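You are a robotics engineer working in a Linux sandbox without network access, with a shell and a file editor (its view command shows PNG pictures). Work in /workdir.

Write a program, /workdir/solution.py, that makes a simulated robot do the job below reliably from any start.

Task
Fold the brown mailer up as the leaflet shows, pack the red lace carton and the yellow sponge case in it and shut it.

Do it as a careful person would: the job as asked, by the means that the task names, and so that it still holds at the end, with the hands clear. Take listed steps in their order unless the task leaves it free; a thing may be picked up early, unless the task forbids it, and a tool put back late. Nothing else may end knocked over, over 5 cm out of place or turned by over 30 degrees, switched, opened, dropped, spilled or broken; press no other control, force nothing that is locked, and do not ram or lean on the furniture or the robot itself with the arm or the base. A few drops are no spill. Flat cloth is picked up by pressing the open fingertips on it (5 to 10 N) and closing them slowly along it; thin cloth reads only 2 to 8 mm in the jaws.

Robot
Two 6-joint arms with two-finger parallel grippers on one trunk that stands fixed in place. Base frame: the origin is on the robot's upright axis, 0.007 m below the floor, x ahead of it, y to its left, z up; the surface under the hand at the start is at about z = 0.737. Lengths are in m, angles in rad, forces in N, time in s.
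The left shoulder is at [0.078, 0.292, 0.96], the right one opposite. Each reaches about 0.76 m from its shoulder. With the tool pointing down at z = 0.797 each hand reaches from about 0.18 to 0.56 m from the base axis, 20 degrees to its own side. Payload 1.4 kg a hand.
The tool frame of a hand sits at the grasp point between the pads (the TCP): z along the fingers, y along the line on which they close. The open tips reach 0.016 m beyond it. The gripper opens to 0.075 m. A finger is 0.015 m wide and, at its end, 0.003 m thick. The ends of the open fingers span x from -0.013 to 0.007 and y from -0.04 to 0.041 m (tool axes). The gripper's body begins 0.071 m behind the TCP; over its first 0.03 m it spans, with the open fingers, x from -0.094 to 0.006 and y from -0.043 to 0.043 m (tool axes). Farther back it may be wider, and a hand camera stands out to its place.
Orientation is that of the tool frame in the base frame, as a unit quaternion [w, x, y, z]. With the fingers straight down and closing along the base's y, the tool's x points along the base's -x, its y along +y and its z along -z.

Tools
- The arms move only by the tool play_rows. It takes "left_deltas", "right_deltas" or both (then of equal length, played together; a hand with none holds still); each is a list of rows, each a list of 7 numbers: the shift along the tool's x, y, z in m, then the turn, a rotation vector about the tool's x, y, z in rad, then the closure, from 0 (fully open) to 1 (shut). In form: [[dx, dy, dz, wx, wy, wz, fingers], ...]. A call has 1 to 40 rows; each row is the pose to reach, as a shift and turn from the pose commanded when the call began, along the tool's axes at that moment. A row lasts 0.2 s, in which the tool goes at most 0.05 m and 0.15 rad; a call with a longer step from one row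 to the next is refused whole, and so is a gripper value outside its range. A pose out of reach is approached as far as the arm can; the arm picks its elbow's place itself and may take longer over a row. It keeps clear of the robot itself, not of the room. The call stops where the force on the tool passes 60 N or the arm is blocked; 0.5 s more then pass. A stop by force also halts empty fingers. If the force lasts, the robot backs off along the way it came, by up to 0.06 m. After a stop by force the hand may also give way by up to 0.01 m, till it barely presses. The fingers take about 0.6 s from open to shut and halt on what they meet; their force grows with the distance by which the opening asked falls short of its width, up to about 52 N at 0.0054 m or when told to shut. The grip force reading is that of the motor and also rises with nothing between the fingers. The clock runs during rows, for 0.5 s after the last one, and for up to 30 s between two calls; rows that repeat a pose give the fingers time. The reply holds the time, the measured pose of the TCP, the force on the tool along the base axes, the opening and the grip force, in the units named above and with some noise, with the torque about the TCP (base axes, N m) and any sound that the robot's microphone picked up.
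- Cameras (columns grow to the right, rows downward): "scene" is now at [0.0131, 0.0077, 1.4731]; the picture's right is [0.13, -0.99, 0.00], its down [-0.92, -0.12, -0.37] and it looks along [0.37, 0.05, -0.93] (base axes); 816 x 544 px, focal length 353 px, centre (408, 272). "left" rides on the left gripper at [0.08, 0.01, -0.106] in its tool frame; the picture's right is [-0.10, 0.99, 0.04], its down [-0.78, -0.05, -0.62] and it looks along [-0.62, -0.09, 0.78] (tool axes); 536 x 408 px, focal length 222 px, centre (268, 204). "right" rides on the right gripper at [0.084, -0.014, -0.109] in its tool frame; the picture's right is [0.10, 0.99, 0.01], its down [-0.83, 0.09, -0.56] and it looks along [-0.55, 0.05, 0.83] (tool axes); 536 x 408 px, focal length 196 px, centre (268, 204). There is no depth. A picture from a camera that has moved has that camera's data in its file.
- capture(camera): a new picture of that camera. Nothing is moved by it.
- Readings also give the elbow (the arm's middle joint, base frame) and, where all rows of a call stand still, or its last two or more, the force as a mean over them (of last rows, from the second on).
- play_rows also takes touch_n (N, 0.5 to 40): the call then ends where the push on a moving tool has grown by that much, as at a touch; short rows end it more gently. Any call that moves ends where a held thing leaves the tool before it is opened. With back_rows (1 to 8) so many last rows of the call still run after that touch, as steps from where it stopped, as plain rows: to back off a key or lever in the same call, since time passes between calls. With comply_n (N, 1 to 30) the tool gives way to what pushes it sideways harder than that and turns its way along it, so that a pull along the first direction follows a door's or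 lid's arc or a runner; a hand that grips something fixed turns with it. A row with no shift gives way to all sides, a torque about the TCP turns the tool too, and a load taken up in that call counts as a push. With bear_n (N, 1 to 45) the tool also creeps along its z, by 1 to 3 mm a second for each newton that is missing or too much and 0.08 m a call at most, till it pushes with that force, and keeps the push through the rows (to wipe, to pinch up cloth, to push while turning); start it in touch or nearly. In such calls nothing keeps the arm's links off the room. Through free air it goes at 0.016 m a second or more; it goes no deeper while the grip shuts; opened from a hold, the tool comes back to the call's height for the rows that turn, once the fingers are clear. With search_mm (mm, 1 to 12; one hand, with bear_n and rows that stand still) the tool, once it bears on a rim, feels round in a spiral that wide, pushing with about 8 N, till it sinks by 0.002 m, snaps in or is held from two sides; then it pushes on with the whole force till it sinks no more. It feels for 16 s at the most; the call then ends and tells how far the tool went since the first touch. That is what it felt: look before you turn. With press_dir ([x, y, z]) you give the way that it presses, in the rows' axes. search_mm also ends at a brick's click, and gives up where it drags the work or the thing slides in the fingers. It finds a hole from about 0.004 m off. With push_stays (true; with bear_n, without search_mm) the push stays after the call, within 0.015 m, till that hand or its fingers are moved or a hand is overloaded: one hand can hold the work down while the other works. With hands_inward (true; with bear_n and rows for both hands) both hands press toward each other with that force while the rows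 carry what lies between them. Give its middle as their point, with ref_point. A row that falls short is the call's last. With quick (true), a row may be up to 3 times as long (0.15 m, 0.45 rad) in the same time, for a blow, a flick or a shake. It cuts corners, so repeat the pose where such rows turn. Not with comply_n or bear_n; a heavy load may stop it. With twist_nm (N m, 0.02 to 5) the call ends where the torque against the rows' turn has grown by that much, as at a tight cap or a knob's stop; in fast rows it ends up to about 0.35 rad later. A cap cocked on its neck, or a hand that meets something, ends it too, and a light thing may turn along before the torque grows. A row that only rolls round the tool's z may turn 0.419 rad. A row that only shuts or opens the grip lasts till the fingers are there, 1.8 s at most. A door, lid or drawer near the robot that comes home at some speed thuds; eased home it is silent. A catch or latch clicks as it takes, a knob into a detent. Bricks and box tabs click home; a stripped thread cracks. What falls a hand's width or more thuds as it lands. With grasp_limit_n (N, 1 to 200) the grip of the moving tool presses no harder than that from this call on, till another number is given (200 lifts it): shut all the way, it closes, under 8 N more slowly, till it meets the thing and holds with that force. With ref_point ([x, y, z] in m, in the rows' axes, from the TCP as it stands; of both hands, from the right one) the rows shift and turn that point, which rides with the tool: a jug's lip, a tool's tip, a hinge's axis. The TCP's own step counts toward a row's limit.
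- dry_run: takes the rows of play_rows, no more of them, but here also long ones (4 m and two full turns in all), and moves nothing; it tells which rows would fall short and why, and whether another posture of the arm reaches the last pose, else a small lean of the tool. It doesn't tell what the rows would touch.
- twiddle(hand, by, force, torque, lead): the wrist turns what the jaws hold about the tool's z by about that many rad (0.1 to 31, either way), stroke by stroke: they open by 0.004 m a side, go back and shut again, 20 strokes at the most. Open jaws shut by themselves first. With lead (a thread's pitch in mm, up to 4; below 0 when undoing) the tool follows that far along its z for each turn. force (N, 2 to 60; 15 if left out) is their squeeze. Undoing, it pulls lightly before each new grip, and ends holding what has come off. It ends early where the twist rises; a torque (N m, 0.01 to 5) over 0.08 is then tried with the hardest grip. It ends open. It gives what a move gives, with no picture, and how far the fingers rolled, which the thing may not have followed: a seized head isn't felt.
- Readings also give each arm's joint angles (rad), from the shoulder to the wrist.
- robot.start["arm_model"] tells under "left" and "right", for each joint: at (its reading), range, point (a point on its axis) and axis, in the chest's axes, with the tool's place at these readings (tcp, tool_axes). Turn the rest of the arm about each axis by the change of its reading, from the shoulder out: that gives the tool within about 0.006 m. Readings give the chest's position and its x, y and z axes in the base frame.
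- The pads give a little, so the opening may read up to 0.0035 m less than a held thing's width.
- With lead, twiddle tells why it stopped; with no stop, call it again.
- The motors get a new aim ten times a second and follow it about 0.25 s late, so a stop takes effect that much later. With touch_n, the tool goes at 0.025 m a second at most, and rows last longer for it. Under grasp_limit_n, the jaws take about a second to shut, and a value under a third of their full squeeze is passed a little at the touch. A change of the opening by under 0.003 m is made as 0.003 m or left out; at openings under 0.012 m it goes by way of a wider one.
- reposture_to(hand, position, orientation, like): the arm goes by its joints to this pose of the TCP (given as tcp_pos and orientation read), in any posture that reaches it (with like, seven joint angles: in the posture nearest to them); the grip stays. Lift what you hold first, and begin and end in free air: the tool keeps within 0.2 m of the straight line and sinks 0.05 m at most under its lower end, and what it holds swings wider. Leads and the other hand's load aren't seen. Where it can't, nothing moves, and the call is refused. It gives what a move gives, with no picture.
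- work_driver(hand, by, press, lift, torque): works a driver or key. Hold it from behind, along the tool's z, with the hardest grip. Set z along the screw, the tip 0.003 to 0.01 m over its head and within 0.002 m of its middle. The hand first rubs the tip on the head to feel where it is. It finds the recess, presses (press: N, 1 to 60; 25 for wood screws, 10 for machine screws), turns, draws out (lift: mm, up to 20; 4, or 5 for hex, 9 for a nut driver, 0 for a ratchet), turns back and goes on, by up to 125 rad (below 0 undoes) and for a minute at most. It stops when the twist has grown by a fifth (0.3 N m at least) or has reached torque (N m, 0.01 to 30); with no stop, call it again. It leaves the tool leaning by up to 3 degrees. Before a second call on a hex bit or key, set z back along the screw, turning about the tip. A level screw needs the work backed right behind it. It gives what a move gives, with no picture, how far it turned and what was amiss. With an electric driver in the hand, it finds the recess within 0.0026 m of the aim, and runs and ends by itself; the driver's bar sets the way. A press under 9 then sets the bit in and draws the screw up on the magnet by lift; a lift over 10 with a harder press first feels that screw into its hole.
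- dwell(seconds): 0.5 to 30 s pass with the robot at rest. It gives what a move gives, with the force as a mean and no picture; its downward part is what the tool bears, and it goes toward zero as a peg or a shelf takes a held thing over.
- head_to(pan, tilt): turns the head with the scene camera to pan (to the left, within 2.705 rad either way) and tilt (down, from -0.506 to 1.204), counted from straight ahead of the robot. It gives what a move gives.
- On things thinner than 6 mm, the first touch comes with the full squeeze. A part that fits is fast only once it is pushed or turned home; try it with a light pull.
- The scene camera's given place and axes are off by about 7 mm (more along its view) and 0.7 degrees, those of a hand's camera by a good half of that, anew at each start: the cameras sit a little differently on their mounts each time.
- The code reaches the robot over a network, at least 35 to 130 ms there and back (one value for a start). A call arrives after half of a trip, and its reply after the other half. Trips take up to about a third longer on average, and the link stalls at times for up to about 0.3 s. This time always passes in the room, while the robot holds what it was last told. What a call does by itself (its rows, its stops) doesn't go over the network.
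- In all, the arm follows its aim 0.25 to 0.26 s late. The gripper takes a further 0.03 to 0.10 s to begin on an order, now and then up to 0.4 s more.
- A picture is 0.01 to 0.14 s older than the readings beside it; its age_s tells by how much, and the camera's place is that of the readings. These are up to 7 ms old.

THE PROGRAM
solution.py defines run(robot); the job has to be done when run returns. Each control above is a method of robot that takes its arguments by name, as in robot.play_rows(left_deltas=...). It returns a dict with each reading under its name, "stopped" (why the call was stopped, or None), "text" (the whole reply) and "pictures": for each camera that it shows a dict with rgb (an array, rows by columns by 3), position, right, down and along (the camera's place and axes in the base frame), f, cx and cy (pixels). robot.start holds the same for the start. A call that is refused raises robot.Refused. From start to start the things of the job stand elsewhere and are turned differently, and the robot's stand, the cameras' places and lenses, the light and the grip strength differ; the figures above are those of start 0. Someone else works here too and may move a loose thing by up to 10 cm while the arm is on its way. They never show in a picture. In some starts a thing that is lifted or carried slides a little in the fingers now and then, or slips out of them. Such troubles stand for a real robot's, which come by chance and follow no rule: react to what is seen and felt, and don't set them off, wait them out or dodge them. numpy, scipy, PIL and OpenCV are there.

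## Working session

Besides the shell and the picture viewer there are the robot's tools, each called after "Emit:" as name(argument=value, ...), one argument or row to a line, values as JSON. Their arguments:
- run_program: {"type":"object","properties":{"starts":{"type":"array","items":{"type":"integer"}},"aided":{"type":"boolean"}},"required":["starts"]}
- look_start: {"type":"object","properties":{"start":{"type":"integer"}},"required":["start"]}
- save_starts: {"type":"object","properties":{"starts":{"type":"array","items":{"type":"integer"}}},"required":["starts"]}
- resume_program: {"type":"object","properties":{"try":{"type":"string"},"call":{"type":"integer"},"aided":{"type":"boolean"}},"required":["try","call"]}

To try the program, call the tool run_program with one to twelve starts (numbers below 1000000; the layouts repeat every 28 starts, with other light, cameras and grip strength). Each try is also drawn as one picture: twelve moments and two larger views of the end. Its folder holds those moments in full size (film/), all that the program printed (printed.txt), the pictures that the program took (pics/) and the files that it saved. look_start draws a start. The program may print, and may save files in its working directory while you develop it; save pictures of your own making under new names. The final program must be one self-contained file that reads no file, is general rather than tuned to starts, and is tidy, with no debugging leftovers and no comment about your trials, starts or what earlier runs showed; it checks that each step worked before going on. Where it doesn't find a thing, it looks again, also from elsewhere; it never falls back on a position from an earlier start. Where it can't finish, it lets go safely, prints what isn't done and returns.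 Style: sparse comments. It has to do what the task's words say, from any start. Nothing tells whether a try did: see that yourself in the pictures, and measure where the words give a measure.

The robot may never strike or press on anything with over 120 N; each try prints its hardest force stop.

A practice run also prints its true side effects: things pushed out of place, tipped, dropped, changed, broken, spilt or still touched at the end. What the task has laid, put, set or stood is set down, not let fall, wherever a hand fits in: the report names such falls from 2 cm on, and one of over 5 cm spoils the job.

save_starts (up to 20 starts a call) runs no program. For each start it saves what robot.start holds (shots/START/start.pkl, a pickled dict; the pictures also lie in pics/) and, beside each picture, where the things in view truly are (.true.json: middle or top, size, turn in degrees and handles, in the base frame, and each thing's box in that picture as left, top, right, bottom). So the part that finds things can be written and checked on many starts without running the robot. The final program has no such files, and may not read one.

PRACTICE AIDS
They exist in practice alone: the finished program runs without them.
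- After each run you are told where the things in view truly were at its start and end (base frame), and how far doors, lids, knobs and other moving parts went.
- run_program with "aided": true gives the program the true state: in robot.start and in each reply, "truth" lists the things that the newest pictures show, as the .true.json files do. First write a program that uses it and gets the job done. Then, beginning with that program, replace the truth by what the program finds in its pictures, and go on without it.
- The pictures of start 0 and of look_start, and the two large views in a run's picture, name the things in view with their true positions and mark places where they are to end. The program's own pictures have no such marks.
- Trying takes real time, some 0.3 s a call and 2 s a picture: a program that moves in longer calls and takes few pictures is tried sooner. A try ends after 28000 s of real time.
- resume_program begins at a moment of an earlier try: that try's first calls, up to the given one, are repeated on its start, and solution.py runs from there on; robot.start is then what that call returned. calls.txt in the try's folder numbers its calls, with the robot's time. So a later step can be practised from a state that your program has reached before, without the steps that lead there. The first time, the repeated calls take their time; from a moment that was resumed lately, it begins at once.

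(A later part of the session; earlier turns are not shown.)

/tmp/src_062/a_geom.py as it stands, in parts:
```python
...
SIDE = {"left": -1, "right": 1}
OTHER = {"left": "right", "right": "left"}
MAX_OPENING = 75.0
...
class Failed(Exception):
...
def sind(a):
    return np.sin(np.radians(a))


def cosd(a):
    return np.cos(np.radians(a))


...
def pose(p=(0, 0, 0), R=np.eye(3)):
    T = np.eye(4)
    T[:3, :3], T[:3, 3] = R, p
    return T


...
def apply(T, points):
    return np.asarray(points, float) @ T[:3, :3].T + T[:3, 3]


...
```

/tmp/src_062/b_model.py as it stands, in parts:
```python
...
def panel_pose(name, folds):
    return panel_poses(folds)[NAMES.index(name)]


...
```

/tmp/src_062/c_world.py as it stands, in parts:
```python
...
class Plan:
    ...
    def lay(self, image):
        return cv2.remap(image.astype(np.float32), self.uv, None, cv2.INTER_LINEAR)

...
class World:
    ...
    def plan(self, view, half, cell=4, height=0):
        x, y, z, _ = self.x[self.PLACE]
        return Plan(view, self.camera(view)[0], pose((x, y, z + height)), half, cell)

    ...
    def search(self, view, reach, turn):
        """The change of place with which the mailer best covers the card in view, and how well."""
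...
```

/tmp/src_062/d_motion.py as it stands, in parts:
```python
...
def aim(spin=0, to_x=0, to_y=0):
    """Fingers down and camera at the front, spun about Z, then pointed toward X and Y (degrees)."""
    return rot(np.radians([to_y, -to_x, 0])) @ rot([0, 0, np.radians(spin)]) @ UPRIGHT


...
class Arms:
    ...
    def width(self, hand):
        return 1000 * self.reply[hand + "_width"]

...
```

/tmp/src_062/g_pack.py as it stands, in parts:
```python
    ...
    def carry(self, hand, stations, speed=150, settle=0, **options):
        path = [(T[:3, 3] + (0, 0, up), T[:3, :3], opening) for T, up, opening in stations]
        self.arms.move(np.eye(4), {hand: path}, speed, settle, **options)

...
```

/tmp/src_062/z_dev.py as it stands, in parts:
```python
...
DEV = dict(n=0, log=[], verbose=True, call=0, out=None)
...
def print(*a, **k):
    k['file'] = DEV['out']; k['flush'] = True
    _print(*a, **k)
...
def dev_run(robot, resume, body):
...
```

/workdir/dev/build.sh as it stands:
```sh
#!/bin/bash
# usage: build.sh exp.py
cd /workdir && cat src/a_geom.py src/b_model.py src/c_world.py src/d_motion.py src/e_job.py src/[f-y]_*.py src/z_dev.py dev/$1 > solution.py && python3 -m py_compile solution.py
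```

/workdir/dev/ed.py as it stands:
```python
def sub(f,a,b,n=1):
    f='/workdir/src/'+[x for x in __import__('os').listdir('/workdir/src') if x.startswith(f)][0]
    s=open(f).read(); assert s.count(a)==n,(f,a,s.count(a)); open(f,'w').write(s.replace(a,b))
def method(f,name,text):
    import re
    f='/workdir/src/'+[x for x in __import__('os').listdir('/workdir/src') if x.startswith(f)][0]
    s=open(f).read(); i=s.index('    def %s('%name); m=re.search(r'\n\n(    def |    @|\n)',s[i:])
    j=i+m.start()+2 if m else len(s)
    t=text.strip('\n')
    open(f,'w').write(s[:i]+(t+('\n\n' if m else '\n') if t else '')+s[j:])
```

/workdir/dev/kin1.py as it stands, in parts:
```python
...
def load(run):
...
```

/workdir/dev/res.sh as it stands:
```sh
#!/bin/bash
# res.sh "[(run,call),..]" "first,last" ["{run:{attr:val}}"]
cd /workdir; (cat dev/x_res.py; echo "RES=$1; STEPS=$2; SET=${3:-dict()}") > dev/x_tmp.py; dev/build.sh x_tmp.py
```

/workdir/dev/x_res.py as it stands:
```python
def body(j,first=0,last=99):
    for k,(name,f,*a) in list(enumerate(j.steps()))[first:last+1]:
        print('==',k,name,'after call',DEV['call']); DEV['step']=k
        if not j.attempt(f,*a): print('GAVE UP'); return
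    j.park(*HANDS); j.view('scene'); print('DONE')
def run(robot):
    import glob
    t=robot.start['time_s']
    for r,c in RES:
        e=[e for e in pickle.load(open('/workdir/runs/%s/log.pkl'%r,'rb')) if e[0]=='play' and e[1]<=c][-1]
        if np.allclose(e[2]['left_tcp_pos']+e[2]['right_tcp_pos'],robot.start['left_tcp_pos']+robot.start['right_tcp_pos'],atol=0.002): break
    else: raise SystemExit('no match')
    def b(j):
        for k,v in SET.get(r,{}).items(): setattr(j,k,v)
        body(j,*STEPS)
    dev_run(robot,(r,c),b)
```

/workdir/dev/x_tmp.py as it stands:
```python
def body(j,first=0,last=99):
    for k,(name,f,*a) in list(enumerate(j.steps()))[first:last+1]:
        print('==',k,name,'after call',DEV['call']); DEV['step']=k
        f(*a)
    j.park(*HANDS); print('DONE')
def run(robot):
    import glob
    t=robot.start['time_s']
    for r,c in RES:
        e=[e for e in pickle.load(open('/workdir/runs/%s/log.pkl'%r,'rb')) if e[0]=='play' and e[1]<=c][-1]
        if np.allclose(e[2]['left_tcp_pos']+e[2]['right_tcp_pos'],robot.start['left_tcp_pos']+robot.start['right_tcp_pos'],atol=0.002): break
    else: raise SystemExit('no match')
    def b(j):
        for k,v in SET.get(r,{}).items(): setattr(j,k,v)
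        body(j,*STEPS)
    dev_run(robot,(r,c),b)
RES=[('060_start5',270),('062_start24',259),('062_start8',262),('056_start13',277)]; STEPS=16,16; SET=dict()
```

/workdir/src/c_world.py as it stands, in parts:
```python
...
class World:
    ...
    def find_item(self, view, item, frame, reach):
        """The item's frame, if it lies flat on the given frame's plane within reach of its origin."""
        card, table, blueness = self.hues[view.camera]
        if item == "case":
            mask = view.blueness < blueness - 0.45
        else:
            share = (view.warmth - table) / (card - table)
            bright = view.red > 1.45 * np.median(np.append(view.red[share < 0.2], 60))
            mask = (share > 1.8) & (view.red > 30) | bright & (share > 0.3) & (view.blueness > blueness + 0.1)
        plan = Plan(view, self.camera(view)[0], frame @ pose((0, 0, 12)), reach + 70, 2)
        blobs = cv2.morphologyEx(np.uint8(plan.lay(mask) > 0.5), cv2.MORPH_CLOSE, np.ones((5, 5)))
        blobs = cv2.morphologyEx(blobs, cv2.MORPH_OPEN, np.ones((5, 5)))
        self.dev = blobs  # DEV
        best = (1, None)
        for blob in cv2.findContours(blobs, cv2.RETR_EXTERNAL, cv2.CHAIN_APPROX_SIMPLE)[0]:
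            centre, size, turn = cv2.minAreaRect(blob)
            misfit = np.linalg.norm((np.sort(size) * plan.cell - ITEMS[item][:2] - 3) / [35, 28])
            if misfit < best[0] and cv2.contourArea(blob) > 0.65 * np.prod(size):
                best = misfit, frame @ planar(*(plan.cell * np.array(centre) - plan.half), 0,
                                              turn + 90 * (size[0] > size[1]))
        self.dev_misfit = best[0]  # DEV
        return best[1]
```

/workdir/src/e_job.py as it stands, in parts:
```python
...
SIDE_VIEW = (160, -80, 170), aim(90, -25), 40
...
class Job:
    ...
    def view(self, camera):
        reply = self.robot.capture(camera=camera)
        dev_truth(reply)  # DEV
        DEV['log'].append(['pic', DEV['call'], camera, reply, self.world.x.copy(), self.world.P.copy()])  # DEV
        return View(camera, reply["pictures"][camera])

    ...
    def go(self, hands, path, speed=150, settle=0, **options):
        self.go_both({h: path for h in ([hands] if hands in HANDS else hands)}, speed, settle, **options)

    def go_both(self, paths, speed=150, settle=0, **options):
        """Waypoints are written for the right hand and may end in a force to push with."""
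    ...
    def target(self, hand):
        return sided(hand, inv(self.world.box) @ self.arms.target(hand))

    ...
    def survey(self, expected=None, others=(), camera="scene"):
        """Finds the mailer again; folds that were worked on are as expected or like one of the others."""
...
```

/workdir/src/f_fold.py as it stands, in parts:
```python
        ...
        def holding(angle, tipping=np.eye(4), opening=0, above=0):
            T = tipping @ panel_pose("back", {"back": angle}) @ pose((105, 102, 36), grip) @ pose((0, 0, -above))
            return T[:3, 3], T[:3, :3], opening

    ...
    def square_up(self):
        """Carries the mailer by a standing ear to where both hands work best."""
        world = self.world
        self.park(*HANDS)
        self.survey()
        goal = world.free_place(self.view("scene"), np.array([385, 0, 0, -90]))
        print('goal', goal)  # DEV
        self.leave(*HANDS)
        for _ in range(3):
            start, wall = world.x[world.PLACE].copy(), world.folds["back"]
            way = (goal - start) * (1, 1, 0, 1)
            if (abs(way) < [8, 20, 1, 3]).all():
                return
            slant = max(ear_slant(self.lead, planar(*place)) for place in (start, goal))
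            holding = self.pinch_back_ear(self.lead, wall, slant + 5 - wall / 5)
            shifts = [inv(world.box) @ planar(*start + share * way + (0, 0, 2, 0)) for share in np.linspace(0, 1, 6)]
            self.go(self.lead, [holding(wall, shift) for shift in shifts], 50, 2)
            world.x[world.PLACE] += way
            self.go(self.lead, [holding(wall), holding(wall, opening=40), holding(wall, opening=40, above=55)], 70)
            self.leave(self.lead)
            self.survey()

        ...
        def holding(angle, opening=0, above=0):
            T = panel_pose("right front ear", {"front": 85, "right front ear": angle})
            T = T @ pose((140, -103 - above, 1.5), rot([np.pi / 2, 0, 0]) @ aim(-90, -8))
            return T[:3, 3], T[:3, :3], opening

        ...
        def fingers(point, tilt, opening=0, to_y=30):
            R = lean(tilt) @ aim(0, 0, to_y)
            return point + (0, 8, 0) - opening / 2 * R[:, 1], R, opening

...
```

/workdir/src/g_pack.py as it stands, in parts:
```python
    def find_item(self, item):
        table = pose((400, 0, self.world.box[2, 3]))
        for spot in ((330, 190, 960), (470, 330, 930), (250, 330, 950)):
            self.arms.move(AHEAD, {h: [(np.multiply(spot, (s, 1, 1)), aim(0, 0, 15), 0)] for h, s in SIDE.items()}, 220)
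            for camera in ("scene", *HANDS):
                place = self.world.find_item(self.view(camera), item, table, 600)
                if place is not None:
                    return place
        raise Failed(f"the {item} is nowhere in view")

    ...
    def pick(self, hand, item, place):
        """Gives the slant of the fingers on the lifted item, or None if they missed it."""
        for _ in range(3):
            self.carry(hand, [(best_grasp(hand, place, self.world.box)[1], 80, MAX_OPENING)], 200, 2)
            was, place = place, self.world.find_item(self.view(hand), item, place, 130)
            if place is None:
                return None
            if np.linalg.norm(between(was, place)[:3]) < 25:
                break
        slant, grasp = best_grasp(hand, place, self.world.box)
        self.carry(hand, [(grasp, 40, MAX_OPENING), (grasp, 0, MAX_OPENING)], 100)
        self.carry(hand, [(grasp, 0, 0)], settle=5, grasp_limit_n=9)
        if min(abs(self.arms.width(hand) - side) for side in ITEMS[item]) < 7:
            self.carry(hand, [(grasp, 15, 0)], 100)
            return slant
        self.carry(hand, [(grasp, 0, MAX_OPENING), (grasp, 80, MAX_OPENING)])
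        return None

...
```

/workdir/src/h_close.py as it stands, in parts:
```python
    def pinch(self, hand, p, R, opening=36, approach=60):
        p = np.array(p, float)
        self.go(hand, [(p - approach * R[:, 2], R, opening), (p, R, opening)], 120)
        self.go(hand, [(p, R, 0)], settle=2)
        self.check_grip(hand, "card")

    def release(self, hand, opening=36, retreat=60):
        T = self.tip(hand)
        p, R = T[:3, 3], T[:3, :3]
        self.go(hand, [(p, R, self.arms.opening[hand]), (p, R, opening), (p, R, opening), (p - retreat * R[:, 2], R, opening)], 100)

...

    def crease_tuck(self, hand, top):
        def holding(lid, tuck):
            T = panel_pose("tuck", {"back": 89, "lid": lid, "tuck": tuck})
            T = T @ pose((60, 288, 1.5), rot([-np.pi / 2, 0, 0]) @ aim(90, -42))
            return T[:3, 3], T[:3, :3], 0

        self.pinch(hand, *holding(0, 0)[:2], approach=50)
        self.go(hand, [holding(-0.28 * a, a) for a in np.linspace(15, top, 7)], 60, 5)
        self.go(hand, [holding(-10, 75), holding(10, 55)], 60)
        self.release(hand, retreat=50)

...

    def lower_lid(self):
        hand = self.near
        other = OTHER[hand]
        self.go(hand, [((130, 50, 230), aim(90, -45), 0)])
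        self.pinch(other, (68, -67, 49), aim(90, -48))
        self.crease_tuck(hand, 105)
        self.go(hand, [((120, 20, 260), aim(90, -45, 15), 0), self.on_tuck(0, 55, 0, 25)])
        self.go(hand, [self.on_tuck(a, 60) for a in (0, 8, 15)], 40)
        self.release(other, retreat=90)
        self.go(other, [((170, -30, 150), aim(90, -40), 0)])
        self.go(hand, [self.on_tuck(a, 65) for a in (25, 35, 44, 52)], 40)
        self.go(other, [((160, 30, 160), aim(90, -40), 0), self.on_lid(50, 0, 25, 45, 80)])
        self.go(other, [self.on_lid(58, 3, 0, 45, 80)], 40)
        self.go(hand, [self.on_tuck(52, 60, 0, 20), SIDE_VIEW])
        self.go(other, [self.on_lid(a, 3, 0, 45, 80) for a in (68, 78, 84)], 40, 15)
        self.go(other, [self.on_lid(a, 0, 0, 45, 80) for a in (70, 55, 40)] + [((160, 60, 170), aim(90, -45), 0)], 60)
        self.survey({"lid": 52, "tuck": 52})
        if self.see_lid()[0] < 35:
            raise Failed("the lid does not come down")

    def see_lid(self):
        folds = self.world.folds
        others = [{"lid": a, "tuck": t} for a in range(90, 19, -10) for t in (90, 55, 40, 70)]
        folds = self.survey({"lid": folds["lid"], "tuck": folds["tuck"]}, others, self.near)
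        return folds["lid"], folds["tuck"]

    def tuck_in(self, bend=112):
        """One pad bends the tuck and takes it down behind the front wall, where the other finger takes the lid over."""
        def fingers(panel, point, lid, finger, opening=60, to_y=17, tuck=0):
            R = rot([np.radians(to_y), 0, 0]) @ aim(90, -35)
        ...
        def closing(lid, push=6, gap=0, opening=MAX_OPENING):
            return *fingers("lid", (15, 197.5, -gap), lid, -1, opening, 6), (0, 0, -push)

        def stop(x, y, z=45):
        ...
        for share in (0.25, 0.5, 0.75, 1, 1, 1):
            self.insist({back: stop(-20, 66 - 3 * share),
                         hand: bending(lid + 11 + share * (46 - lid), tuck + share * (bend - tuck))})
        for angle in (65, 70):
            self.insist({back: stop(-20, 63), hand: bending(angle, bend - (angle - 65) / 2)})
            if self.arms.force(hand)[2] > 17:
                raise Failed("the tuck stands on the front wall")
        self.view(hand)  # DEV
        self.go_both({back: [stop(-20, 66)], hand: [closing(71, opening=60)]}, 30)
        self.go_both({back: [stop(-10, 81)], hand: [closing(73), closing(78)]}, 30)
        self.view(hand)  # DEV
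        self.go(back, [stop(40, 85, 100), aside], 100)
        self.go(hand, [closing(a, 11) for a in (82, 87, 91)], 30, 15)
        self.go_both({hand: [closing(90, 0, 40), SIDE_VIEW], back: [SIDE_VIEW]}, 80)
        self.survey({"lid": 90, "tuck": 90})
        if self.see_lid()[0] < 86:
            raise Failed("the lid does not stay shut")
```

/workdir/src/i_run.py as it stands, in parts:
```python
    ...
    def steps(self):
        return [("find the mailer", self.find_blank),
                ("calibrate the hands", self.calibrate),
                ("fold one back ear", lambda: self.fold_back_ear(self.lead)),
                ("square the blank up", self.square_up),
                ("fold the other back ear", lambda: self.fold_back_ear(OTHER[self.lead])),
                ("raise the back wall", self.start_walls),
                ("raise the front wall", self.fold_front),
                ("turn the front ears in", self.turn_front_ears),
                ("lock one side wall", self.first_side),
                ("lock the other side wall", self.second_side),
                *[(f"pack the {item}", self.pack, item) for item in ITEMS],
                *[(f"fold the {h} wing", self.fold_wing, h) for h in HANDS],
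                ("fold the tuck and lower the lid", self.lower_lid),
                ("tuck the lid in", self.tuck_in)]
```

```bash
cd /workdir; for s in 4 22; do echo "## $s"; awk '/^== 15/{p=1} p' runs/065_start$s/log.txt | grep -v "seen\|TRUE" | sed -n '3,4p;8,13p' | cut -c1-170; grep -B2 "^== 15" runs/065_start$s/log.txt | head -2 | cut -c1-100; done; grep -B4 -m1 "RETRY a pose" runs/065_start22/log.txt | cut -c1-200; grep -n "^==" runs/065_start22/log.txt | head -5
```

```text
## 4
#275 t572 | L [-12,-47,172] e[0,0,0] F[0,0,1] w61 | R [-19,69,39] e[0,-2,-3] F[-1,9,-2] w0 
#276 t574 | L [-11,-56,131] e[0,1,2] F[-1,1,1] w61 BOX[0.426,-0.09,0.737] -101.0 0 lid=60
#280 t578 | L [-13,-28,107] e[-2,-16,-6] F[-3,-9,1] w61 | R [-19,71,42] e[-1,12,-2] F[0,10,-1] w0 BOX[0.431,-0.093,0.737] -102.0 0 lid=60 tuck=91
#281 t579 | L [-13,-26,107] e[-3,-19,-8] F[-4,-10,2] w61 | R [-20,68,42] e[-2,14,-2] F[1,10,0] w0 BOX[0.428,-0.092,0.737] -102.0 0 lid=58 tuck=99
#282 t580 | L [-13,-23,110] e[-4,-20,-7] F[-3,-8,2] w61 | R [-19,67,42] e[-2,14,-2] F[0,9,0] w0 BOX[0.427,-0.092,0.737] -102.0 0 lid=57 tuck=103
#283 t581 | L [-11,-24,95] e[-4,-17,-5] F[-2,-3,6] w60 | R [-18,65,42] e[-1,14,-3] F[0,9,0] w0 BOX[0.425,-0.093,0.737] -102.0 0 lid=63 tuck=111
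#284 t582 | L [-10,-24,87] e[-2,-12,0] F[-4,-7,9] w60 | R [-17,68,42] e[0,16,-2] F[2,12,0] w0 BOX[0.428,-0.094,0.737] -102.0 0 lid=69 tuck=110
#286 t584 | L [-9,-23,89] e[9,9,9] F[-2,-5,7] w60 | R [-18,71,39] e[1,2,-3] F[1,-6,2] w0 BOX[0.43,-0.096,0.737] -102.0 0 tuck=106
  TRUE [0.423, -0.09, 0.737] -100.0 tilt 0 front=90 back=91 lid=48 tuck=51 Lwing=88 Louter=90 Ltop=9
  seen 44 right 312 of 380 [430.8 -82.2 734.7 -99.8] front=88 back=91 lid=48 tuck=51 Lfe=86 Lbe=89 L
## 22
#262 t540 | L [19,71,41] e[0,0,-1] F[1,6,-2] w0 | R [12,-42,179] e[0,0,1] F[0,-1,3] w61 BOX[0.407,0.007,0.733] -82.0 0 
#263 t542 | R [11,-54,137] e[0,0,2] F[0,1,2] w61 lid=55
#267 t546 | L [19,71,42] e[1,16,1] F[0,8,-1] w0 | R [13,-28,108] e[2,-19,-6] F[2,-8,1] w61 BOX[0.408,0.01,0.733] -80.0 0 lid=57 tuck=101
#268 t546 | L [19,68,43] e[1,18,2] F[0,11,0] w0 | R [13,-24,109] e[4,-20,-7] F[0,-1,2] w61 BOX[0.406,0.009,0.733] -79.0 0 lid=56 tuck=110
#269 t547 | L [19,67,42] e[1,19,2] F[-1,9,2] w0 | R [13,-23,108] e[5,-19,-8] F[4,-7,1] w61 BOX[0.405,0.009,0.733] -80.0 0 tuck=114
#270 t548 | L [19,67,42] e[2,19,3] F[-1,9,1] w0 | R [12,-26,94] e[6,-19,-6] F[2,-3,4] w61 BOX[0.405,0.009,0.733] -79.0 0 lid=62 tuck=115
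#271 t549 | L [19,67,42] e[2,20,3] F[-1,8,2] w0 | R [11,-25,84] e[5,-14,-5] F[3,-3,4] w61 lid=68 tuck=121
#273 t551 | L [18,71,41] e[0,2,-1] F[-2,-8,2] w0 | R [12,-22,89] e[-5,10,8] F[2,-6,6] w62 BOX[0.406,0.01,0.733] -80.0 0 lid=64
  TRUE [0.407, 0.008, 0.733] -82.0 tilt 0 front=90 lid=47 tuck=52 Lwing=93 Louter=90 Ltop=91 Linner=
  seen 43 left 266 of 376 [407.7   8.8 732.5 -81.8] front=90 back=92 lid=46 tuck=51 Lfe=84 Lbe=84 Lw
  LEAN left [ 1.2 -0.6  2.5  1.6  1.9  1.9] 11.0
  LEAN left [ 1.4 -0.5  2.5  1.6  1.9  2.3] 15.0
  LEAN left [ 1.6 -0.3  2.4  1.6  1.8  2.5] 16.0
  LEAN left [ 1.7 -0.2  2.4  1.5  1.7  2.7] 25.0
RETRY a pose is out of the left arm's reach
1:== 0 find the mailer after call 0
5:== 1 calibrate the hands after call 2
32:== 2 fold one back ear after call 18
53:== 3 square the blank up after call 35
67:== 4 fold the other back ear after call 45
```

```bash
cd /workdir; python3 - <<'E'
import pickle,glob,re
for d in sorted(glob.glob('runs/0[4-6]*')):
    try: log=pickle.load(open(d+'/log.pkl','rb')); L=open(d+'/log.txt').read()
    except Exception: continue
    m=re.search(r'pack the carton after call (\d+)',L)
    if not m: continue
    c=int(m[1]); out=[]
    for e in log[1:]:
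        if e[0]=='play' and c<e[1]<c+45:
            for h in ('left','right'):
                if e[4][h]==0 and e[2][h+'_width']>0.02: out.append('%d:%s%.1f/%.0f%s'%(e[1],h[0],1000*e[2][h+'_width'],e[2][h+'_gripper_force'],'!'*('heard' in e[2]['text'])))
    full=max(e[2][h+'_gripper_force'] for e in log[1:] if e[0]=='play' for h in ('left','right'))
    print(d[5:],'full',full,' '.join(out[:3]),'..',' '.join(out[-2:]))
E
grep -i -A2 "broken\|crack\|carton" runs/065_start0/printed.txt | head; grep "^166\|^#166\| 166 " runs/065_start0/calls.txt | head -2; ls runs/065_start0/pics | sed -n '36,46p'
```

```text
056_start13 full 54.6 205:l44.9/11 206:l44.9/12 207:l44.9/12 .. 229:r47.8/12 232:r26.7/0
060_start5 full 57.8 190:l45.6/11 191:l45.6/12 192:l45.6/11 .. 212:r48.2/11 215:r36.1/0
060_start8 full 51.8 188:l45.4/9 189:l45.4/9 190:l45.4/9 .. 193:l45.4/9 196:l27.5/0
061_start5 full 57.7  .. 
061_start8 full 51.6  .. 
062_start24 full 60.7 166:l45.1/12 167:l45.1/12 168:l45.1/12 .. 202:r47.7/12 203:r47.7/12
062_start8 full 51.9 169:l45.1/12 170:l45.1/12 171:l45.1/12 .. 205:r48.0/10 206:r48.0/10
065_start0 full 52.6 166:l38.5/5! 168:l31.7/0 176:l37.0/5 .. 196:l35.9/7 198:l30.8/0
065_start22 full 58.7 171:l44.9/13 172:l44.9/13 173:l44.9/13 .. 200:r47.6/12 201:r47.6/12
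065_start23 full 55.7 178:l44.9/12 179:l44.9/13 180:l44.9/12 .. 214:r47.3/12 215:r47.3/12
065_start4 full 54.8 180:l45.3/11 181:l45.3/12 182:l45.3/11 .. 216:r47.4/10 217:r47.4/10
065_start5 full 58.1 185:l45.5/12 186:l45.5/12 187:l45.5/12 .. 215:r47.7/12 218:r23.8/0
166 363.8 s play_rows
045_scene.png
046_scene.json
046_scene.png
056_scene.json
056_scene.png
057_scene.json
057_scene.png
070_right.json
070_right.png
078_scene.json
078_scene.png
```

```bash
cd /workdir; python3 - <<'E'
import pickle,cv2,numpy as np
log=pickle.load(open('runs/065_start0/log.pkl','rb'))
ims=[]
for e in log[1:]:
    if e[0]=='pic' and e[1] in (164,174): ims.append(np.array(e[3]['pictures'][e[2]]['rgb'])[::-1,::-1])
    if e[0]=='play' and e[1] in (165,166,176):
        print(e[1],[ (t['centre'],t['yaw'],t['tilt'],t.get('size')) for t in e[2]['truth'] if 'lace carton' in t['name']], e[2]['left_tcp_pos'],e[2]['left_orientation'],e[2]['time_s'])
cv2.imwrite('pics/a.jpg',cv2.resize(np.hstack(ims),None,fx=.8,fy=.8)[...,::-1])
E
```

```text
165 [([0.296, 0.432, 0.746], -166.0, 0, [0.11, 0.046, 0.018])] [0.297, 0.4331, 0.7637] [-0.094, -0.119, 0.988, -0.01] 359.6
166 [([0.296, 0.432, 0.746], -166.0, 0, [0.11, 0.046, 0.018])] [0.2965, 0.4335, 0.7633] [-0.093, -0.119, 0.988, -0.011] 363.8
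176 [([0.295, 0.433, 0.746], -166.0, 0, [0.11, 0.046, 0.018])] [0.2959, 0.4349, 0.7624] [-0.095, -0.116, 0.989, -0.01] 380.7
```

View /workdir/pics/a.jpg

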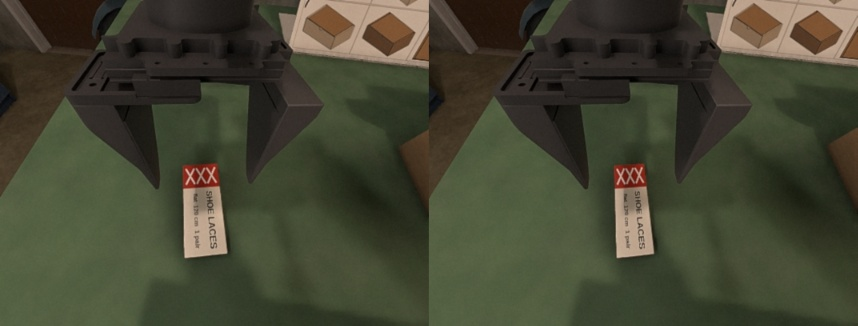

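```bash
cd /workdir; grep -B14 -A8 -m1 "RETRY a pose" runs/065_start22/log.txt | grep -v "seen\|TRUE" | cut -c1-130; cd dev; python3 - <<'E'
from ed import *
sub('g','''        self.carry(hand, [(grasp, 0, 0)], settle=5, grasp_limit_n=9)
''','''        self.arms.opening[hand] = 0
        self.carry(hand, [(grasp, 0, 0)], settle=10, grasp_limit_n=4)
''')
method('h','on_lid','')
method('h','on_tuck','')
method('h','lower_lid','''    def lower_lid(self):
        """The fingers straddle the tuck's crease and bear straight down, so the mailer need not be held for long."""
        def astride(lid, gap=0):
            _, y, z = apply(panel_pose("lid", {"back": 89, "lid": lid}), (0, 259.2, 1.5))
            R, slope = aim(90, -40), max(32 - lid, lid - 90)
            return (25, y, z + gap + (1.5 + 19 * sind(slope)) / cosd(slope)) - 4 * R[:, 0], R, 36

        hand = self.near
        other = OTHER[hand]
        self.go_both({hand: [SIDE_VIEW], other: [SIDE_VIEW]})
        self.survey()
        lid, tuck = self.see_lid()
        self.go(hand, [((170, 0, 230), aim(90, -45), 36), ((130, 50, 230), aim(90, -45), 36)])
        if lid < 12:
            self.pinch(other, (68, -67, 49), aim(90, -48))
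            if tuck < 35:
                self.crease_tuck(hand, tuck)
            self.go(hand, [((120, 50, 260), aim(90, -45), 36), astride(0, 30)])
            self.go(hand, [astride(a) for a in (0, 8, 15)], 40)
            self.release(other, retreat=90)
            self.go(other, [SIDE_VIEW])
        else:
            self.go(hand, [astride(lid, 30)])
        self.go(hand, [astride(a) for a in np.linspace(max(lid, 15), 84, 9)], 40, 15)
        self.go(hand, [astride(a) for a in (70, 60, 50)] + [astride(45, 25), SIDE_VIEW], 60)
        self.survey({"lid": 50, "tuck": 52})
        if self.see_lid()[0] < 38:
            raise Failed("the lid does not come down")
''')
sub('h','def crease_tuck(self, hand, top):','def crease_tuck(self, hand, start):')
sub('h','*holding(0, 0)[:2]','*holding(0, start)[:2]')
sub('h','np.linspace(15, top, 7)','np.linspace(start + 15, 105, 7)')
sub('h','for a in range(90, 19, -10) for t in (90, 55, 40, 70)]','for a in range(90, -1, -10) for t in (90, 55, 40, 70, 20, 0)]')
sub('h','''            return *fingers("lid", (15, 197.5, -gap), lid, -1, opening, 6), (0, 0, -push)
''','''            return (*fingers("lid", (15, 197.5, -gap), lid, -1, opening, 6),
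                    (0, 0, -push), (0, -SIDE[hand] * opening / 2, 0))
''')
sub('h','closing(71, opening=60)','closing(77, opening=68)')
sub('h','[closing(73), closing(78)]','[closing(80)]')
E
cd ..; grep "^== 1[045]" runs/065_start*/log.txt | cut -c6- | tr '\n' ';'
```

```text
#155 t332 | L [-105,8,25] e[0,0,0] F[-3,-3,2] w22 BOX[0.384,0.01,0.733] -83.0 0 
#156 t333 | R [106,8,25] e[1,0,0] F[-1,2,-2] w24 BOX[0.383,0.01,0.733] -83.0 0 Rtop=90
#157 t335 | L [-214,18,109] e[0,-1,-1] F[-1,-3,-1] w0 | R [213,-37,109] e[1,1,-1] F[-1,5,-2] w0 
== 10 pack the carton after call 157
#158 t337 | L [-341,-147,227] e[1,1,0] F[2,0,-1] w0 | R [313,-235,227] e[1,0,-1] F[-1,0,-1] w0 
item carton [-121.3 -442.8]
  LEAN left [ 0.9 -0.8  2.5  1.5  2.   1.5] 3.0
  LEAN left [ 1.2 -0.6  2.5  1.6  1.9  1.9] 11.0
  LEAN left [ 1.4 -0.5  2.5  1.6  1.9  2.3] 15.0
  LEAN left [ 1.6 -0.3  2.4  1.6  1.8  2.5] 16.0
  LEAN left [ 1.7 -0.2  2.4  1.5  1.7  2.7] 25.0
RETRY a pose is out of the left arm's reach
#161 t339 | L [-338,-155,227] e[0,0,0] F[-1,-1,0] w0 | R [317,-235,227] e[1,0,0] F[-1,0,-1] w0 
#162 t340 | L [-339,-163,255] e[0,0,-1] F[-1,0,-3] w0 front=89
#163 t342 | R [317,-242,255] e[0,0,0] F[-1,1,-3] w0 
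#164 t344 | L [-215,15,109] e[0,-1,-1] F[-3,-5,0] w0 | R [212,-37,110] e[0,-1,0] F[2,-5,0] w0 
#165 t346 | L [-339,-155,228] e[0,1,0] F[0,-1,-2] w0 | R [316,-235,227] e[0,0,-1] F[-1,1,-3] w0 
065_start0/log.txt:== 10 pack the carton after call 159;065_start22/log.txt:== 10 pack the carton after call 157;065_start22/log.txt:== 14 fold the tuck and lower the lid after call 240;065_start22/log.txt:== 15 tuck the lid in after call 260;065_start23/log.txt:== 10 pack the carton after call 171;065_start23/log.txt:== 14 fold the tuck and lower the lid after call 249;065_start4/log.txt:== 10 pack the carton after call 173;065_start4/log.txt:== 14 fold the tuck and lower the lid after call 253;065_start4/log.txt:== 15 tuck the lid in after call 273;065_start5/log.txt:== 10 pack the carton after call 178;065_start5/log.txt:== 14 fold the tuck and lower the lid after call 244;065_start5/log.txt:== 15 tuck the lid in after call 264;
```

```bash
cd /workdir/dev; python3 - <<'E'
from ed import *
sub('c','''        blobs = cv2.morphologyEx(np.uint8(plan.lay(mask) > 0.5), cv2.MORPH_CLOSE, np.ones((5, 5)))
''','''        blobs = np.uint8((plan.lay(mask) > 0.5) & (plan.points[..., 0] > 150))
        blobs = cv2.morphologyEx(blobs, cv2.MORPH_CLOSE, np.ones((5, 5)))
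''')
E
./res.sh "[('065_start0',159)]" 10,15
```

```text
(no output)
```

Emit:
resume_program(
  try="065_start0",
  call=159,
  aided=true,
)

```text
start 0: the program ran to its end; ended at 448 s after 68 calls; force stops 0; side effects: lace carton broken; picture: runs/066_start0/film.png
truly, at the start (base frame, m): brown mailer middle [0.301, 0.052, 0.739], turned -75.0 degrees; red lace carton middle [0.296, 0.432, 0.746], turned -166.0 degrees; brown mailer inside top [0.305, 0.053, 0.74], turned -75.0 degrees; yellow sponge case middle [0.341, -0.282, 0.746], turned 173.0 degrees; brown mailer right outer wall middle [0.338, -0.083, 0.739], turned to 0.0 degrees (shut 90.0, open 0.0); brown mailer right wall top middle [0.347, -0.117, 0.739], turned to 0.0 degrees (shut 90.0, open 0.0); brown mailer right inner wall middle [0.356, -0.15, 0.739], turned to 0.0 degrees (shut 90.0, open 0.0); brown mailer right front ear middle [0.243, -0.104, 0.739], turned to -0.0 degrees (shut 90.0, open 0.0); brown mailer right back ear middle [0.43, -0.053, 0.739], turned to 0.0 degrees (shut 90.0, open 0.0); brown mailer front wall middle [0.207, 0.026, 0.739], turned to 0.0 degrees (shut 90.0, open 0.0); brown mailer left outer wall middle [0.264, 0.187, 0.739], turned to 0.0 degrees (shut 90.0, open 0.0); brown mailer back wall middle [0.396, 0.078, 0.739], turned to -0.0 degrees (shut 90.0, open 0.0); brown mailer left wall top middle [0.255, 0.22, 0.739], turned to 0.0 degrees (shut 90.0, open 0.0); brown mailer left back ear middle [0.358, 0.207, 0.739], turned to 0.0 degrees (shut 90.0, open 0.0); brown mailer left inner wall middle [0.246, 0.253, 0.739], turned to 0.0 degrees (shut 90.0, open 0.0); brown mailer left front ear middle [0.172, 0.156, 0.739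], turned to -0.0 degrees (shut 90.0, open 0.0)
truly, at the end (base frame, m): brown mailer middle [0.391, 0.015, 0.739], turned -89.0 degrees; red lace carton middle [0.4, 0.053, 0.749], turned -179.0 degrees; brown mailer inside top [0.395, 0.015, 0.74], turned -89.0 degrees; yellow sponge case middle [0.341, -0.282, 0.746], turned 173.0 degrees; brown mailer left lid wing middle [0.456, 0.137, 0.868], turned to 0.0 degrees (shut 90.0, open 0.0); brown mailer left wall top middle [0.388, 0.12, 0.802], turned to 91.5 degrees (shut 90.0, open 0.0); brown mailer right lid wing middle [0.462, -0.104, 0.868], turned to 0.4 degrees (shut 90.0, open 0.0); brown mailer right wall top middle [0.393, -0.09, 0.802], turned to 90.7 degrees (shut 90.0, open 0.0); brown mailer left outer wall middle [0.388, 0.123, 0.771], turned to 89.6 degrees (shut 90.0, open 0.0); brown mailer right outer wall middle [0.394, -0.094, 0.771], turned to 89.6 degrees (shut 90.0, open 0.0); brown mailer left inner wall middle [0.388, 0.116, 0.771], turned to 87.8 degrees (shut 90.0, open 0.0); brown mailer right inner wall middle [0.393, -0.087, 0.771], turned to 88.7 degrees (shut 90.0, open 0.0); brown mailer left back ear middle [0.425, 0.121, 0.769], turned to 89.6 degrees (shut 90.0, open 0.0); brown mailer right back ear middle [0.43, -0.089, 0.769], turned to 89.6 degrees (shut 90.0, open 0.0); brown mailer lid middle [0.459, 0.017, 0.867], turned to -0.2 degrees (shut 90.0, open 0.0); brown mailer front wall middle [0.324, 0.013, 0.77], turned to 89.2 degrees (shut 90.0, open 0.0)
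truly, parts that move: brown mailer right outer wall turns from 90 (shut) to 0 (open) degrees: 0 at the start, -0.1 to 90.4 on the way, 89.6 at the end; brown mailer right wall top turns from 90 (shut) to 0 (open) degrees: 0 at the start, 0 to 98.5 on the way, 90.7 at the end; brown mailer right inner wall turns from 90 (shut) to 0 (open) degrees: 0 at the start, 0 to 111.8 on the way, 88.7 at the end; brown mailer right front ear turns from 90 (shut) to 0 (open) degrees: -0 at the start, -30.4 to 147.2 on the way, 89.6 at the end; brown mailer right back ear turns from 90 (shut) to 0 (open) degrees: 0 at the start, 0 to 146.8 on the way, 89.6 at the end; brown mailer front wall turns from 90 (shut) to 0 (open) degrees: 0 at the start, 0 to 147.7 on the way, 89.2 at the end; brown mailer left outer wall turns from 90 (shut) to 0 (open) degrees: 0 at the start, 0 to 90.3 on the way, 89.6 at the end; brown mailer back wall turns from 90 (shut) to 0 (open) degrees: -0 at the start, -0.3 to 89.2 on the way, 89.2 at the end
```

```bash
cd /workdir; dev/sum - 3 | cut -c1-220; d=$(ls -d runs/* | tail -1); grep -E "w4[2-9]|heard" $d/log.txt | head -3 | cut -c1-150; awk '/^== 14/{p=1} p' $d/log.txt | grep -E "^#.*(lid=|tuck=)|^==" | sed 's/ e\[[^]]*\]//g; s/ w[0-9]*//g' | cut -c1-150
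```

```text
##### 066_start0 ['== 11 pack the case after call 195'] 
  seen 4 scene 296 of 337 [389.5  13.9 738.7 -88.9] front=89 back=91 lid=-1 tuck=-2 Lfe=90 Lbe=90 Louter=89 Ltop=89 Linner=90 Rfe=90 Rbe=90 Rwing=-1 Router=89 Rtop=89 Rinner=90
item case [298.  -58.8]
#199 t408 | R [332,-178,196] e[34,-120,108] F[1,-1,2] w25  right hand out of reach, approached as far as the arm can: row 2 (row 2: the arm would meet the robot's body; short by 0.03 m and 0.035 rad)
RETRY a move fell short: out of reach
  seen 5 scene 299 of 338 [389.6  14.  738.7 -89. ] front=89 back=91 lid=-1 tuck=-2 Lfe=90 Lbe=90 Louter=89 Ltop=89 Linner=90 Rfe=90 Rbe=90 Rwing=-1 Router=89 Rtop=89 Rinner=90
item case [298.2 -58.4]
#207 t419 | R [332,-183,198] e[34,-125,110] F[4,0,3] w25  right hand out of reach, approached as far as the arm can: row 2 (row 2: the arm would meet the robot's body; short by 0.033 m and 0.052 rad)
RETRY a move fell short: out of reach
  seen 6 scene 287 of 337 [389.5  13.8 738.7 -88.9] front=89 back=91 lid=-1 tuck=-2 Lfe=90 Lbe=90 Louter=89 Ltop=89 Linner=90 Rfe=90 Rbe=90 Rwing=-1 Router=89 Rtop=88 Rinner=90
item case [297.9 -58.9]
#215 t430 | R [333,-179,196] e[35,-120,108] F[2,0,1] w26  right hand out of reach, approached as far as the arm can: row 2 (row 2: the arm would meet the robot's body; short by 0.031 m and 0.052 rad)
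RETRY a move fell short: out of reach
  seen 7 scene 296 of 337 [389.5  13.7 738.7 -88.8] front=89 back=91 lid=-1 tuck=-1 Lfe=90 Lbe=90 Louter=89 Ltop=88 Linner=90 Rfe=90 Rbe=90 Router=89 Rtop=88 Rinner=90
item case [297.8 -59.2]
#223 t440 | R [331,-181,198] e[34,-122,110] F[1,0,1] w25  right hand out of reach, approached as far as the arm can: row 2 (row 2: the arm would meet the robot's body; short by 0.031 m and 0.052 rad)
RETRY a move fell short: out of reach
#166 t364 | L [-420,-83,9] e[0,0,1] F[0,1,0] w43 
#167 t365 | L [-420,-83,23] e[0,1,0] F[-1,0,-1] w43 
#168 t368 | L [-249,0,26] e[1,0,1] F[-1,-5,1] w43 front=89
```

```bash
cd /workdir; python3 - <<'E'
import pickle,glob,re
for d in ('runs/066_start0','runs/065_start0'):
    log=pickle.load(open(d+'/log.pkl','rb'))
    print(' '.join('%d:%.1f/%.1f%s'%(e[1],1000*e[2]['left_width'],e[2]['left_gripper_force'],''.join(re.findall('heard.*',e[2]['text']))) for e in log[1:] if e[0]=='play' and 164<e[1]<192))
    print([(e[1],re.findall('heard.*',e[2]['text'])) for e in log[1:] if e[0]=='play' and 'heard' in e[2]['text']])
print([e[2]['text'] for e in log[1:] if e[0]=='play' and e[1]==166][0][-400:])
print([t for t in log[0][3]['truth'] if 'lace carton' in t['name']])
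E
cat runs/066_start0/printed.txt | head -5
```

```text
165:75.0/0.1 166:43.1/3.7 167:43.1/4.1 168:43.1/4.1 169:43.1/4.0 170:56.1/0.0 171:56.1/0.1 172:23.1/0.0 173:0.0/38.2 174:0.0/38.0 177:74.6/0.1 179:74.6/0.0 180:41.8/4.2heard: crack 181:41.8/4.0 182:41.8/4.8 183:41.8/4.8 184:41.8/4.8 185:41.8/4.5 186:41.8/4.6 187:41.8/4.5 188:41.8/4.3 189:54.8/0.2 190:54.8/0.1 191:18.7/0.2
[(133, ['heard: click, click']), (155, ['heard: click, click']), (180, ['heard: crack'])]
165:75.0/0.0 166:38.5/4.9heard: crack 167:74.6/0.0 168:31.7/0.0 169:0.0/40.2 170:0.0/40.2 173:74.8/0.0 175:74.8/0.0 176:37.0/5.3 177:75.0/0.1 178:31.9/0.1 179:0.0/39.9 180:0.0/39.7 183:74.8/0.0 185:74.8/0.1 186:37.0/5.5 187:75.0/0.1 188:38.3/0.1 189:0.0/40.3 190:0.0/40.1
[(133, ['heard: click, click']), (155, ['heard: click, click']), (166, ['heard: crack'])]
1.44]
right_moment: [-0.04, 0.0, 0.0]
right_width: 0.0
right_gripper_force: 39.2
right_joint angles: [-0.239, -0.656, 0.0, 2.264, 1.237, 1.511, -0.209]
right_elbow: [-0.077, -0.2659, 1.1689]
left joints allow a turn about the tool's z of: [1.92, -2.269]
chest position: [-0.0, -0.0001, 0.9601]
chest axes: [[1.0, 0.0, 0.0], [0.0, 1.0, 0.0], [0.0, 0.0, 1.0]]
head pan, tilt: [0.129, 1.19]
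heard: crack
[{'name': 'red lace carton', 'centre': [0.296, 0.432, 0.746], 'size': [0.11, 0.046, 0.018], 'yaw': -166.0, 'tilt': 0, 'foot_top_z': [0.737, 0.755]}]
```

```bash
cd /workdir; cat > dev/x_e.py <<'E'
def body(j):
    h='left'; T=j.arms.target(h); DEV['verbose']=False
    def rep(tag):
        r=j.arms.reply; print(tag,'w %.1f f %.1f'%(j.arms.width(h),r[h+'_gripper_force']),re.findall('heard.*',r['text']),[ {k:v for k,v in t.items() if k not in('name','foot_top_z')} for t in r['truth'] if 'lace carton' in t['name']])
    for lim,dz in ((1,0),(2,0),(3,0),(3,-5),(4,-5),(4,-5),(5,-5),(6,-5),(7,-5)):
        j.carry(h,[(T,dz,58)],settle=2)
        j.arms.opening[h]=0
        j.carry(h,[(T,dz,0)],settle=10,grasp_limit_n=lim); rep((lim,dz))
        if (lim,dz)==(3,0): j.view(h)
    j.view(h)
def run(robot): dev_run(robot,('065_start0',165),body)
E
dev/build.sh x_e.py
```

```text
(no output)
```

Emit:
resume_program(
  try="065_start0",
  call=165,
  aided=true,
)

```text
start 0: the program ran to its end; ended at 410 s after 20 calls; force stops 0; side effects: lace carton broken; lace carton is still touched; picture: runs/067_start0/film.png
truly, at the start (base frame, m): brown mailer middle [0.301, 0.052, 0.739], turned -75.0 degrees; red lace carton middle [0.296, 0.432, 0.746], turned -166.0 degrees; brown mailer inside top [0.305, 0.053, 0.74], turned -75.0 degrees; yellow sponge case middle [0.341, -0.282, 0.746], turned 173.0 degrees; brown mailer right outer wall middle [0.338, -0.083, 0.739], turned to 0.0 degrees (shut 90.0, open 0.0); brown mailer right wall top middle [0.347, -0.117, 0.739], turned to 0.0 degrees (shut 90.0, open 0.0); brown mailer right inner wall middle [0.356, -0.15, 0.739], turned to 0.0 degrees (shut 90.0, open 0.0); brown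 mailer right front ear middle [0.243, -0.104, 0.739], turned to -0.0 degrees (shut 90.0, open 0.0); brown mailer right back ear middle [0.43, -0.053, 0.739], turned to 0.0 degrees (shut 90.0, open 0.0); brown mailer front wall middle [0.207, 0.026, 0.739], turned to 0.0 degrees (shut 90.0, open 0.0); brown mailer left outer wall middle [0.264, 0.187, 0.739], turned to 0.0 degrees (shut 90.0, open 0.0); brown mailer back wall middle [0.396, 0.078, 0.739], turned to -0.0 degrees (shut 90.0, open 0.0); brown mailer left wall top middle [0.255, 0.22, 0.739], turned to 0.0 degrees (shut 90.0, open 0.0); brown mailer left back ear middle [0.358, 0.207, 0.739], turned to 0.0 degrees (shut 90.0, open 0.0); brown mailer left inner wall middle [0.246, 0.253, 0.739], turned to 0.0 degrees (shut 90.0, open 0.0); brown mailer left front ear middle [0.172, 0.156, 0.739], turned to -0.0 degrees (shut 90.0, open 0.0)
truly, at the end (base frame, m): brown mailer middle [0.387, 0.015, 0.739], turned -88.0 degrees; red lace carton middle [0.295, 0.432, 0.746], turned -166.0 degrees; brown mailer inside top [0.391, 0.016, 0.74], turned -88.0 degrees; yellow sponge case middle [0.341, -0.282, 0.746], turned 173.0 degrees; lace stud middle [0.564, 0.486, 0.754], turned -84.0 degrees; lace stud middle [0.559, 0.528, 0.754], turned -84.0 degrees; lace stud middle [0.577, 0.361, 0.754], turned -84.0 degrees; lace holder middle [0.599, 0.448, 0.744], turned -84.0 degrees; orange elastic lace middle [0.608, 0.364, 0.754]; brown mailer left outer wall middle [0.383, 0.124, 0.771], turned to 89.6 degrees (shut 90.0, open 0.0); brown mailer left wall top middle [0.383, 0.121, 0.802], turned to 91.5 degrees (shut 90.0, open 0.0); brown mailer left inner wall middle [0.383, 0.117, 0.771], turned to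 87.8 degrees (shut 90.0, open 0.0); lace stud middle [0.638, 0.367, 0.754], turned 96.0 degrees; brown mailer left lid wing middle [0.452, 0.138, 0.868], turned to 0.0 degrees (shut 90.0, open 0.0); brown mailer right wall top middle [0.39, -0.09, 0.802], turned to 90.7 degrees (shut 90.0, open 0.0); brown mailer right lid wing middle [0.459, -0.103, 0.868], turned to 0.4 degrees (shut 90.0, open 0.0)
truly, parts that move: brown mailer right outer wall turns from 90 (shut) to 0 (open) degrees: 0 at the start, 0 to 89.6 on the way, 89.6 at the end; brown mailer right wall top turns from 90 (shut) to 0 (open) degrees: 0 at the start, 0 to 90.7 on the way, 90.7 at the end; brown mailer right inner wall turns from 90 (shut) to 0 (open) degrees: 0 at the start, 0 to 88.7 on the way, 88.7 at the end; brown mailer right front ear turns from 90 (shut) to 0 (open) degrees: -0 at the start, -0 to 89.6 on the way, 89.6 at the end; brown mailer right back ear turns from 90 (shut) to 0 (open) degrees: 0 at the start, 0 to 0 on the way, 0 at the end; brown mailer front wall turns from 90 (shut) to 0 (open) degrees: 0 at the start, 0 to 89 on the way, 89 at the end; brown mailer left outer wall turns from 90 (shut) to 0 (open) degrees: 0 at the start, 0 to 89.6 on the way, 89.6 at the end; brown mailer back wall turns from 90 (shut) to 0 (open) degrees: -0 at the start, -0 to -0 on the way, -0 at the end
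```

```bash
cd /workdir; dev/log | grep -v TRUE | cut -c1-170
```

```text
/workdir/runs/067_start0
(1, 0) w 43.8 f 3.6 [] [{'centre': [0.296, 0.432, 0.746], 'size': [0.11, 0.046, 0.018], 'yaw': -166.0, 'tilt': 0}]
(2, 0) w 43.6 f 4.2 [] [{'centre': [0.296, 0.432, 0.746], 'size': [0.11, 0.046, 0.018], 'yaw': -166.0, 'tilt': 0}]
(3, 0) w 43.3 f 4.0 [] [{'centre': [0.296, 0.432, 0.746], 'size': [0.11, 0.046, 0.018], 'yaw': -166.0, 'tilt': 0}]
(3, -5) w 43.1 f 3.9 [] [{'centre': [0.295, 0.432, 0.746], 'size': [0.11, 0.046, 0.018], 'yaw': -166.0, 'tilt': 0}]
#176 t387 | L [-419,-83,4] e[1,0,1] F[0,-1,-1] w42  heard: crack
(4, -5) w 41.8 f 4.6 ['heard: crack'] [{'centre': [0.295, 0.432, 0.746], 'size': [0.11, 0.046, 0.018], 'yaw': -166.0, 'tilt': 0}]
(4, -5) w 40.7 f 5.2 [] [{'centre': [0.295, 0.432, 0.746], 'size': [0.11, 0.046, 0.018], 'yaw': -166.0, 'tilt': 0}]
(5, -5) w 40.7 f 4.2 [] [{'centre': [0.295, 0.432, 0.746], 'size': [0.11, 0.046, 0.018], 'yaw': -166.0, 'tilt': 0}]
(6, -5) w 40.7 f 4.4 [] [{'centre': [0.295, 0.432, 0.746], 'size': [0.11, 0.046, 0.018], 'yaw': -166.0, 'tilt': 0}]
(7, -5) w 40.7 f 4.8 [] [{'centre': [0.295, 0.432, 0.746], 'size': [0.11, 0.046, 0.018], 'yaw': -166.0, 'tilt': 0}]
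```

```bash
cd /workdir/dev; python3 - <<'E'
from ed import *
sub('g','settle=10, grasp_limit_n=4)','settle=10, grasp_limit_n=1.5)')
sub('g','''        for _ in range(3):
            self.carry(hand, [(best''','''        self.carry(hand, [(pose(place[:3, 3], self.arms.target(hand)[:3, :3]), 160, MAX_OPENING)], 200)
        for _ in range(3):
            self.carry(hand, [(best''')
sub('g','((330, 190, 960),','((320, 205, 960),')
E
./res.sh "[('065_start0',159)]" 10,15
```

```text
(no output)
```

Emit:
resume_program(
  try="065_start0",
  call=159,
  aided=true,
)

```text
start 0: the program ran to its end; ended at 705 s after 198 calls; force stops 0; side effects: none; picture: runs/068_start0/film.png
truly, at the start (base frame, m): brown mailer middle [0.301, 0.052, 0.739], turned -75.0 degrees; red lace carton middle [0.296, 0.432, 0.746], turned -166.0 degrees; brown mailer inside top [0.305, 0.053, 0.74], turned -75.0 degrees; yellow sponge case middle [0.341, -0.282, 0.746], turned 173.0 degrees; brown mailer right outer wall middle [0.338, -0.083, 0.739], turned to 0.0 degrees (shut 90.0, open 0.0); brown mailer right wall top middle [0.347, -0.117, 0.739], turned to 0.0 degrees (shut 90.0, open 0.0); brown mailer right inner wall middle [0.356, -0.15, 0.739], turned to 0.0 degrees (shut 90.0, open 0.0); brown mailer right front ear middle [0.243, -0.104, 0.739], turned to -0.0 degrees (shut 90.0, open 0.0); brown mailer right back ear middle [0.43, -0.053, 0.739], turned to 0.0 degrees (shut 90.0, open 0.0); brown mailer front wall middle [0.207, 0.026, 0.739], turned to 0.0 degrees (shut 90.0, open 0.0); brown mailer left outer wall middle [0.264, 0.187, 0.739], turned to 0.0 degrees (shut 90.0, open 0.0); brown mailer back wall middle [0.396, 0.078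, 0.739], turned to -0.0 degrees (shut 90.0, open 0.0); brown mailer left wall top middle [0.255, 0.22, 0.739], turned to 0.0 degrees (shut 90.0, open 0.0); brown mailer left back ear middle [0.358, 0.207, 0.739], turned to 0.0 degrees (shut 90.0, open 0.0); brown mailer left inner wall middle [0.246, 0.253, 0.739], turned to 0.0 degrees (shut 90.0, open 0.0); brown mailer left front ear middle [0.172, 0.156, 0.739], turned to -0.0 degrees (shut 90.0, open 0.0)
truly, at the end (base frame, m): brown mailer middle [0.392, 0.007, 0.739], turned -64.0 degrees; red lace carton middle [0.379, 0.052, 0.749], turned -156.0 degrees; brown mailer inside top [0.396, 0.009, 0.74], turned -64.0 degrees; yellow sponge case middle [0.421, -0.024, 0.749], turned -158.0 degrees; brown mailer left wall top middle [0.347, 0.102, 0.802], turned to 91.5 degrees (shut 90.0, open 0.0); brown mailer left lid wing middle [0.347, 0.093, 0.818], turned to 88.6 degrees (shut 90.0, open 0.0); brown mailer right lid wing middle [0.432, -0.082, 0.818], turned to 88.2 degrees (shut 90.0, open 0.0); brown mailer right wall top middle [0.438, -0.088, 0.802], turned to 90.6 degrees (shut 90.0, open 0.0); brown mailer left outer wall middle [0.345, 0.105, 0.771], turned to 89.6 degrees (shut 90.0, open 0.0); brown mailer left inner wall middle [0.348, 0.098, 0.771], turned to 87.9 degrees (shut 90.0, open 0.0); brown mailer right outer wall middle [0.44, -0.091, 0.771], turned to 89.6 degrees (shut 90.0, open 0.0); brown mailer tuck flap middle [0.328, -0.024, 0.866], turned to 45.6 degrees (shut 90.0, open 0.0); brown mailer front wall middle [0.333, -0.022, 0.77], turned to 90.8 degrees (shut 90.0, open 0.0); brown mailer lid middle [0.402, 0.012, 0.837], turned to 55.8 degrees (shut 90.0, open 0.0);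 brown mailer back wall middle [0.452, 0.036, 0.77], turned to 91.2 degrees (shut 90.0, open 0.0); orange elastic lace middle [0.608, 0.364, 0.754]
truly, parts that move: brown mailer right outer wall turns from 90 (shut) to 0 (open) degrees: 0 at the start, 0 to 89.6 on the way, 89.6 at the end; brown mailer right wall top turns from 90 (shut) to 0 (open) degrees: 0 at the start, 0 to 90.7 on the way, 90.6 at the end; brown mailer right inner wall turns from 90 (shut) to 0 (open) degrees: 0 at the start, 0 to 88.7 on the way, 88.7 at the end; brown mailer right front ear turns from 90 (shut) to 0 (open) degrees: -0 at the start, -0 to 89.6 on the way, 89.6 at the end; brown mailer right back ear turns from 90 (shut) to 0 (open) degrees: 0 at the start, 0 to 89.6 on the way, 89.6 at the end; brown mailer front wall turns from 90 (shut) to 0 (open) degrees: 0 at the start, 0 to 91.2 on the way, 90.8 at the end; brown mailer left outer wall turns from 90 (shut) to 0 (open) degrees: 0 at the start, 0 to 89.6 on the way, 89.6 at the end; brown mailer back wall turns from 90 (shut) to 0 (open) degrees: -0 at the start, -0 to 91.2 on the way, 91.2 at the end
```

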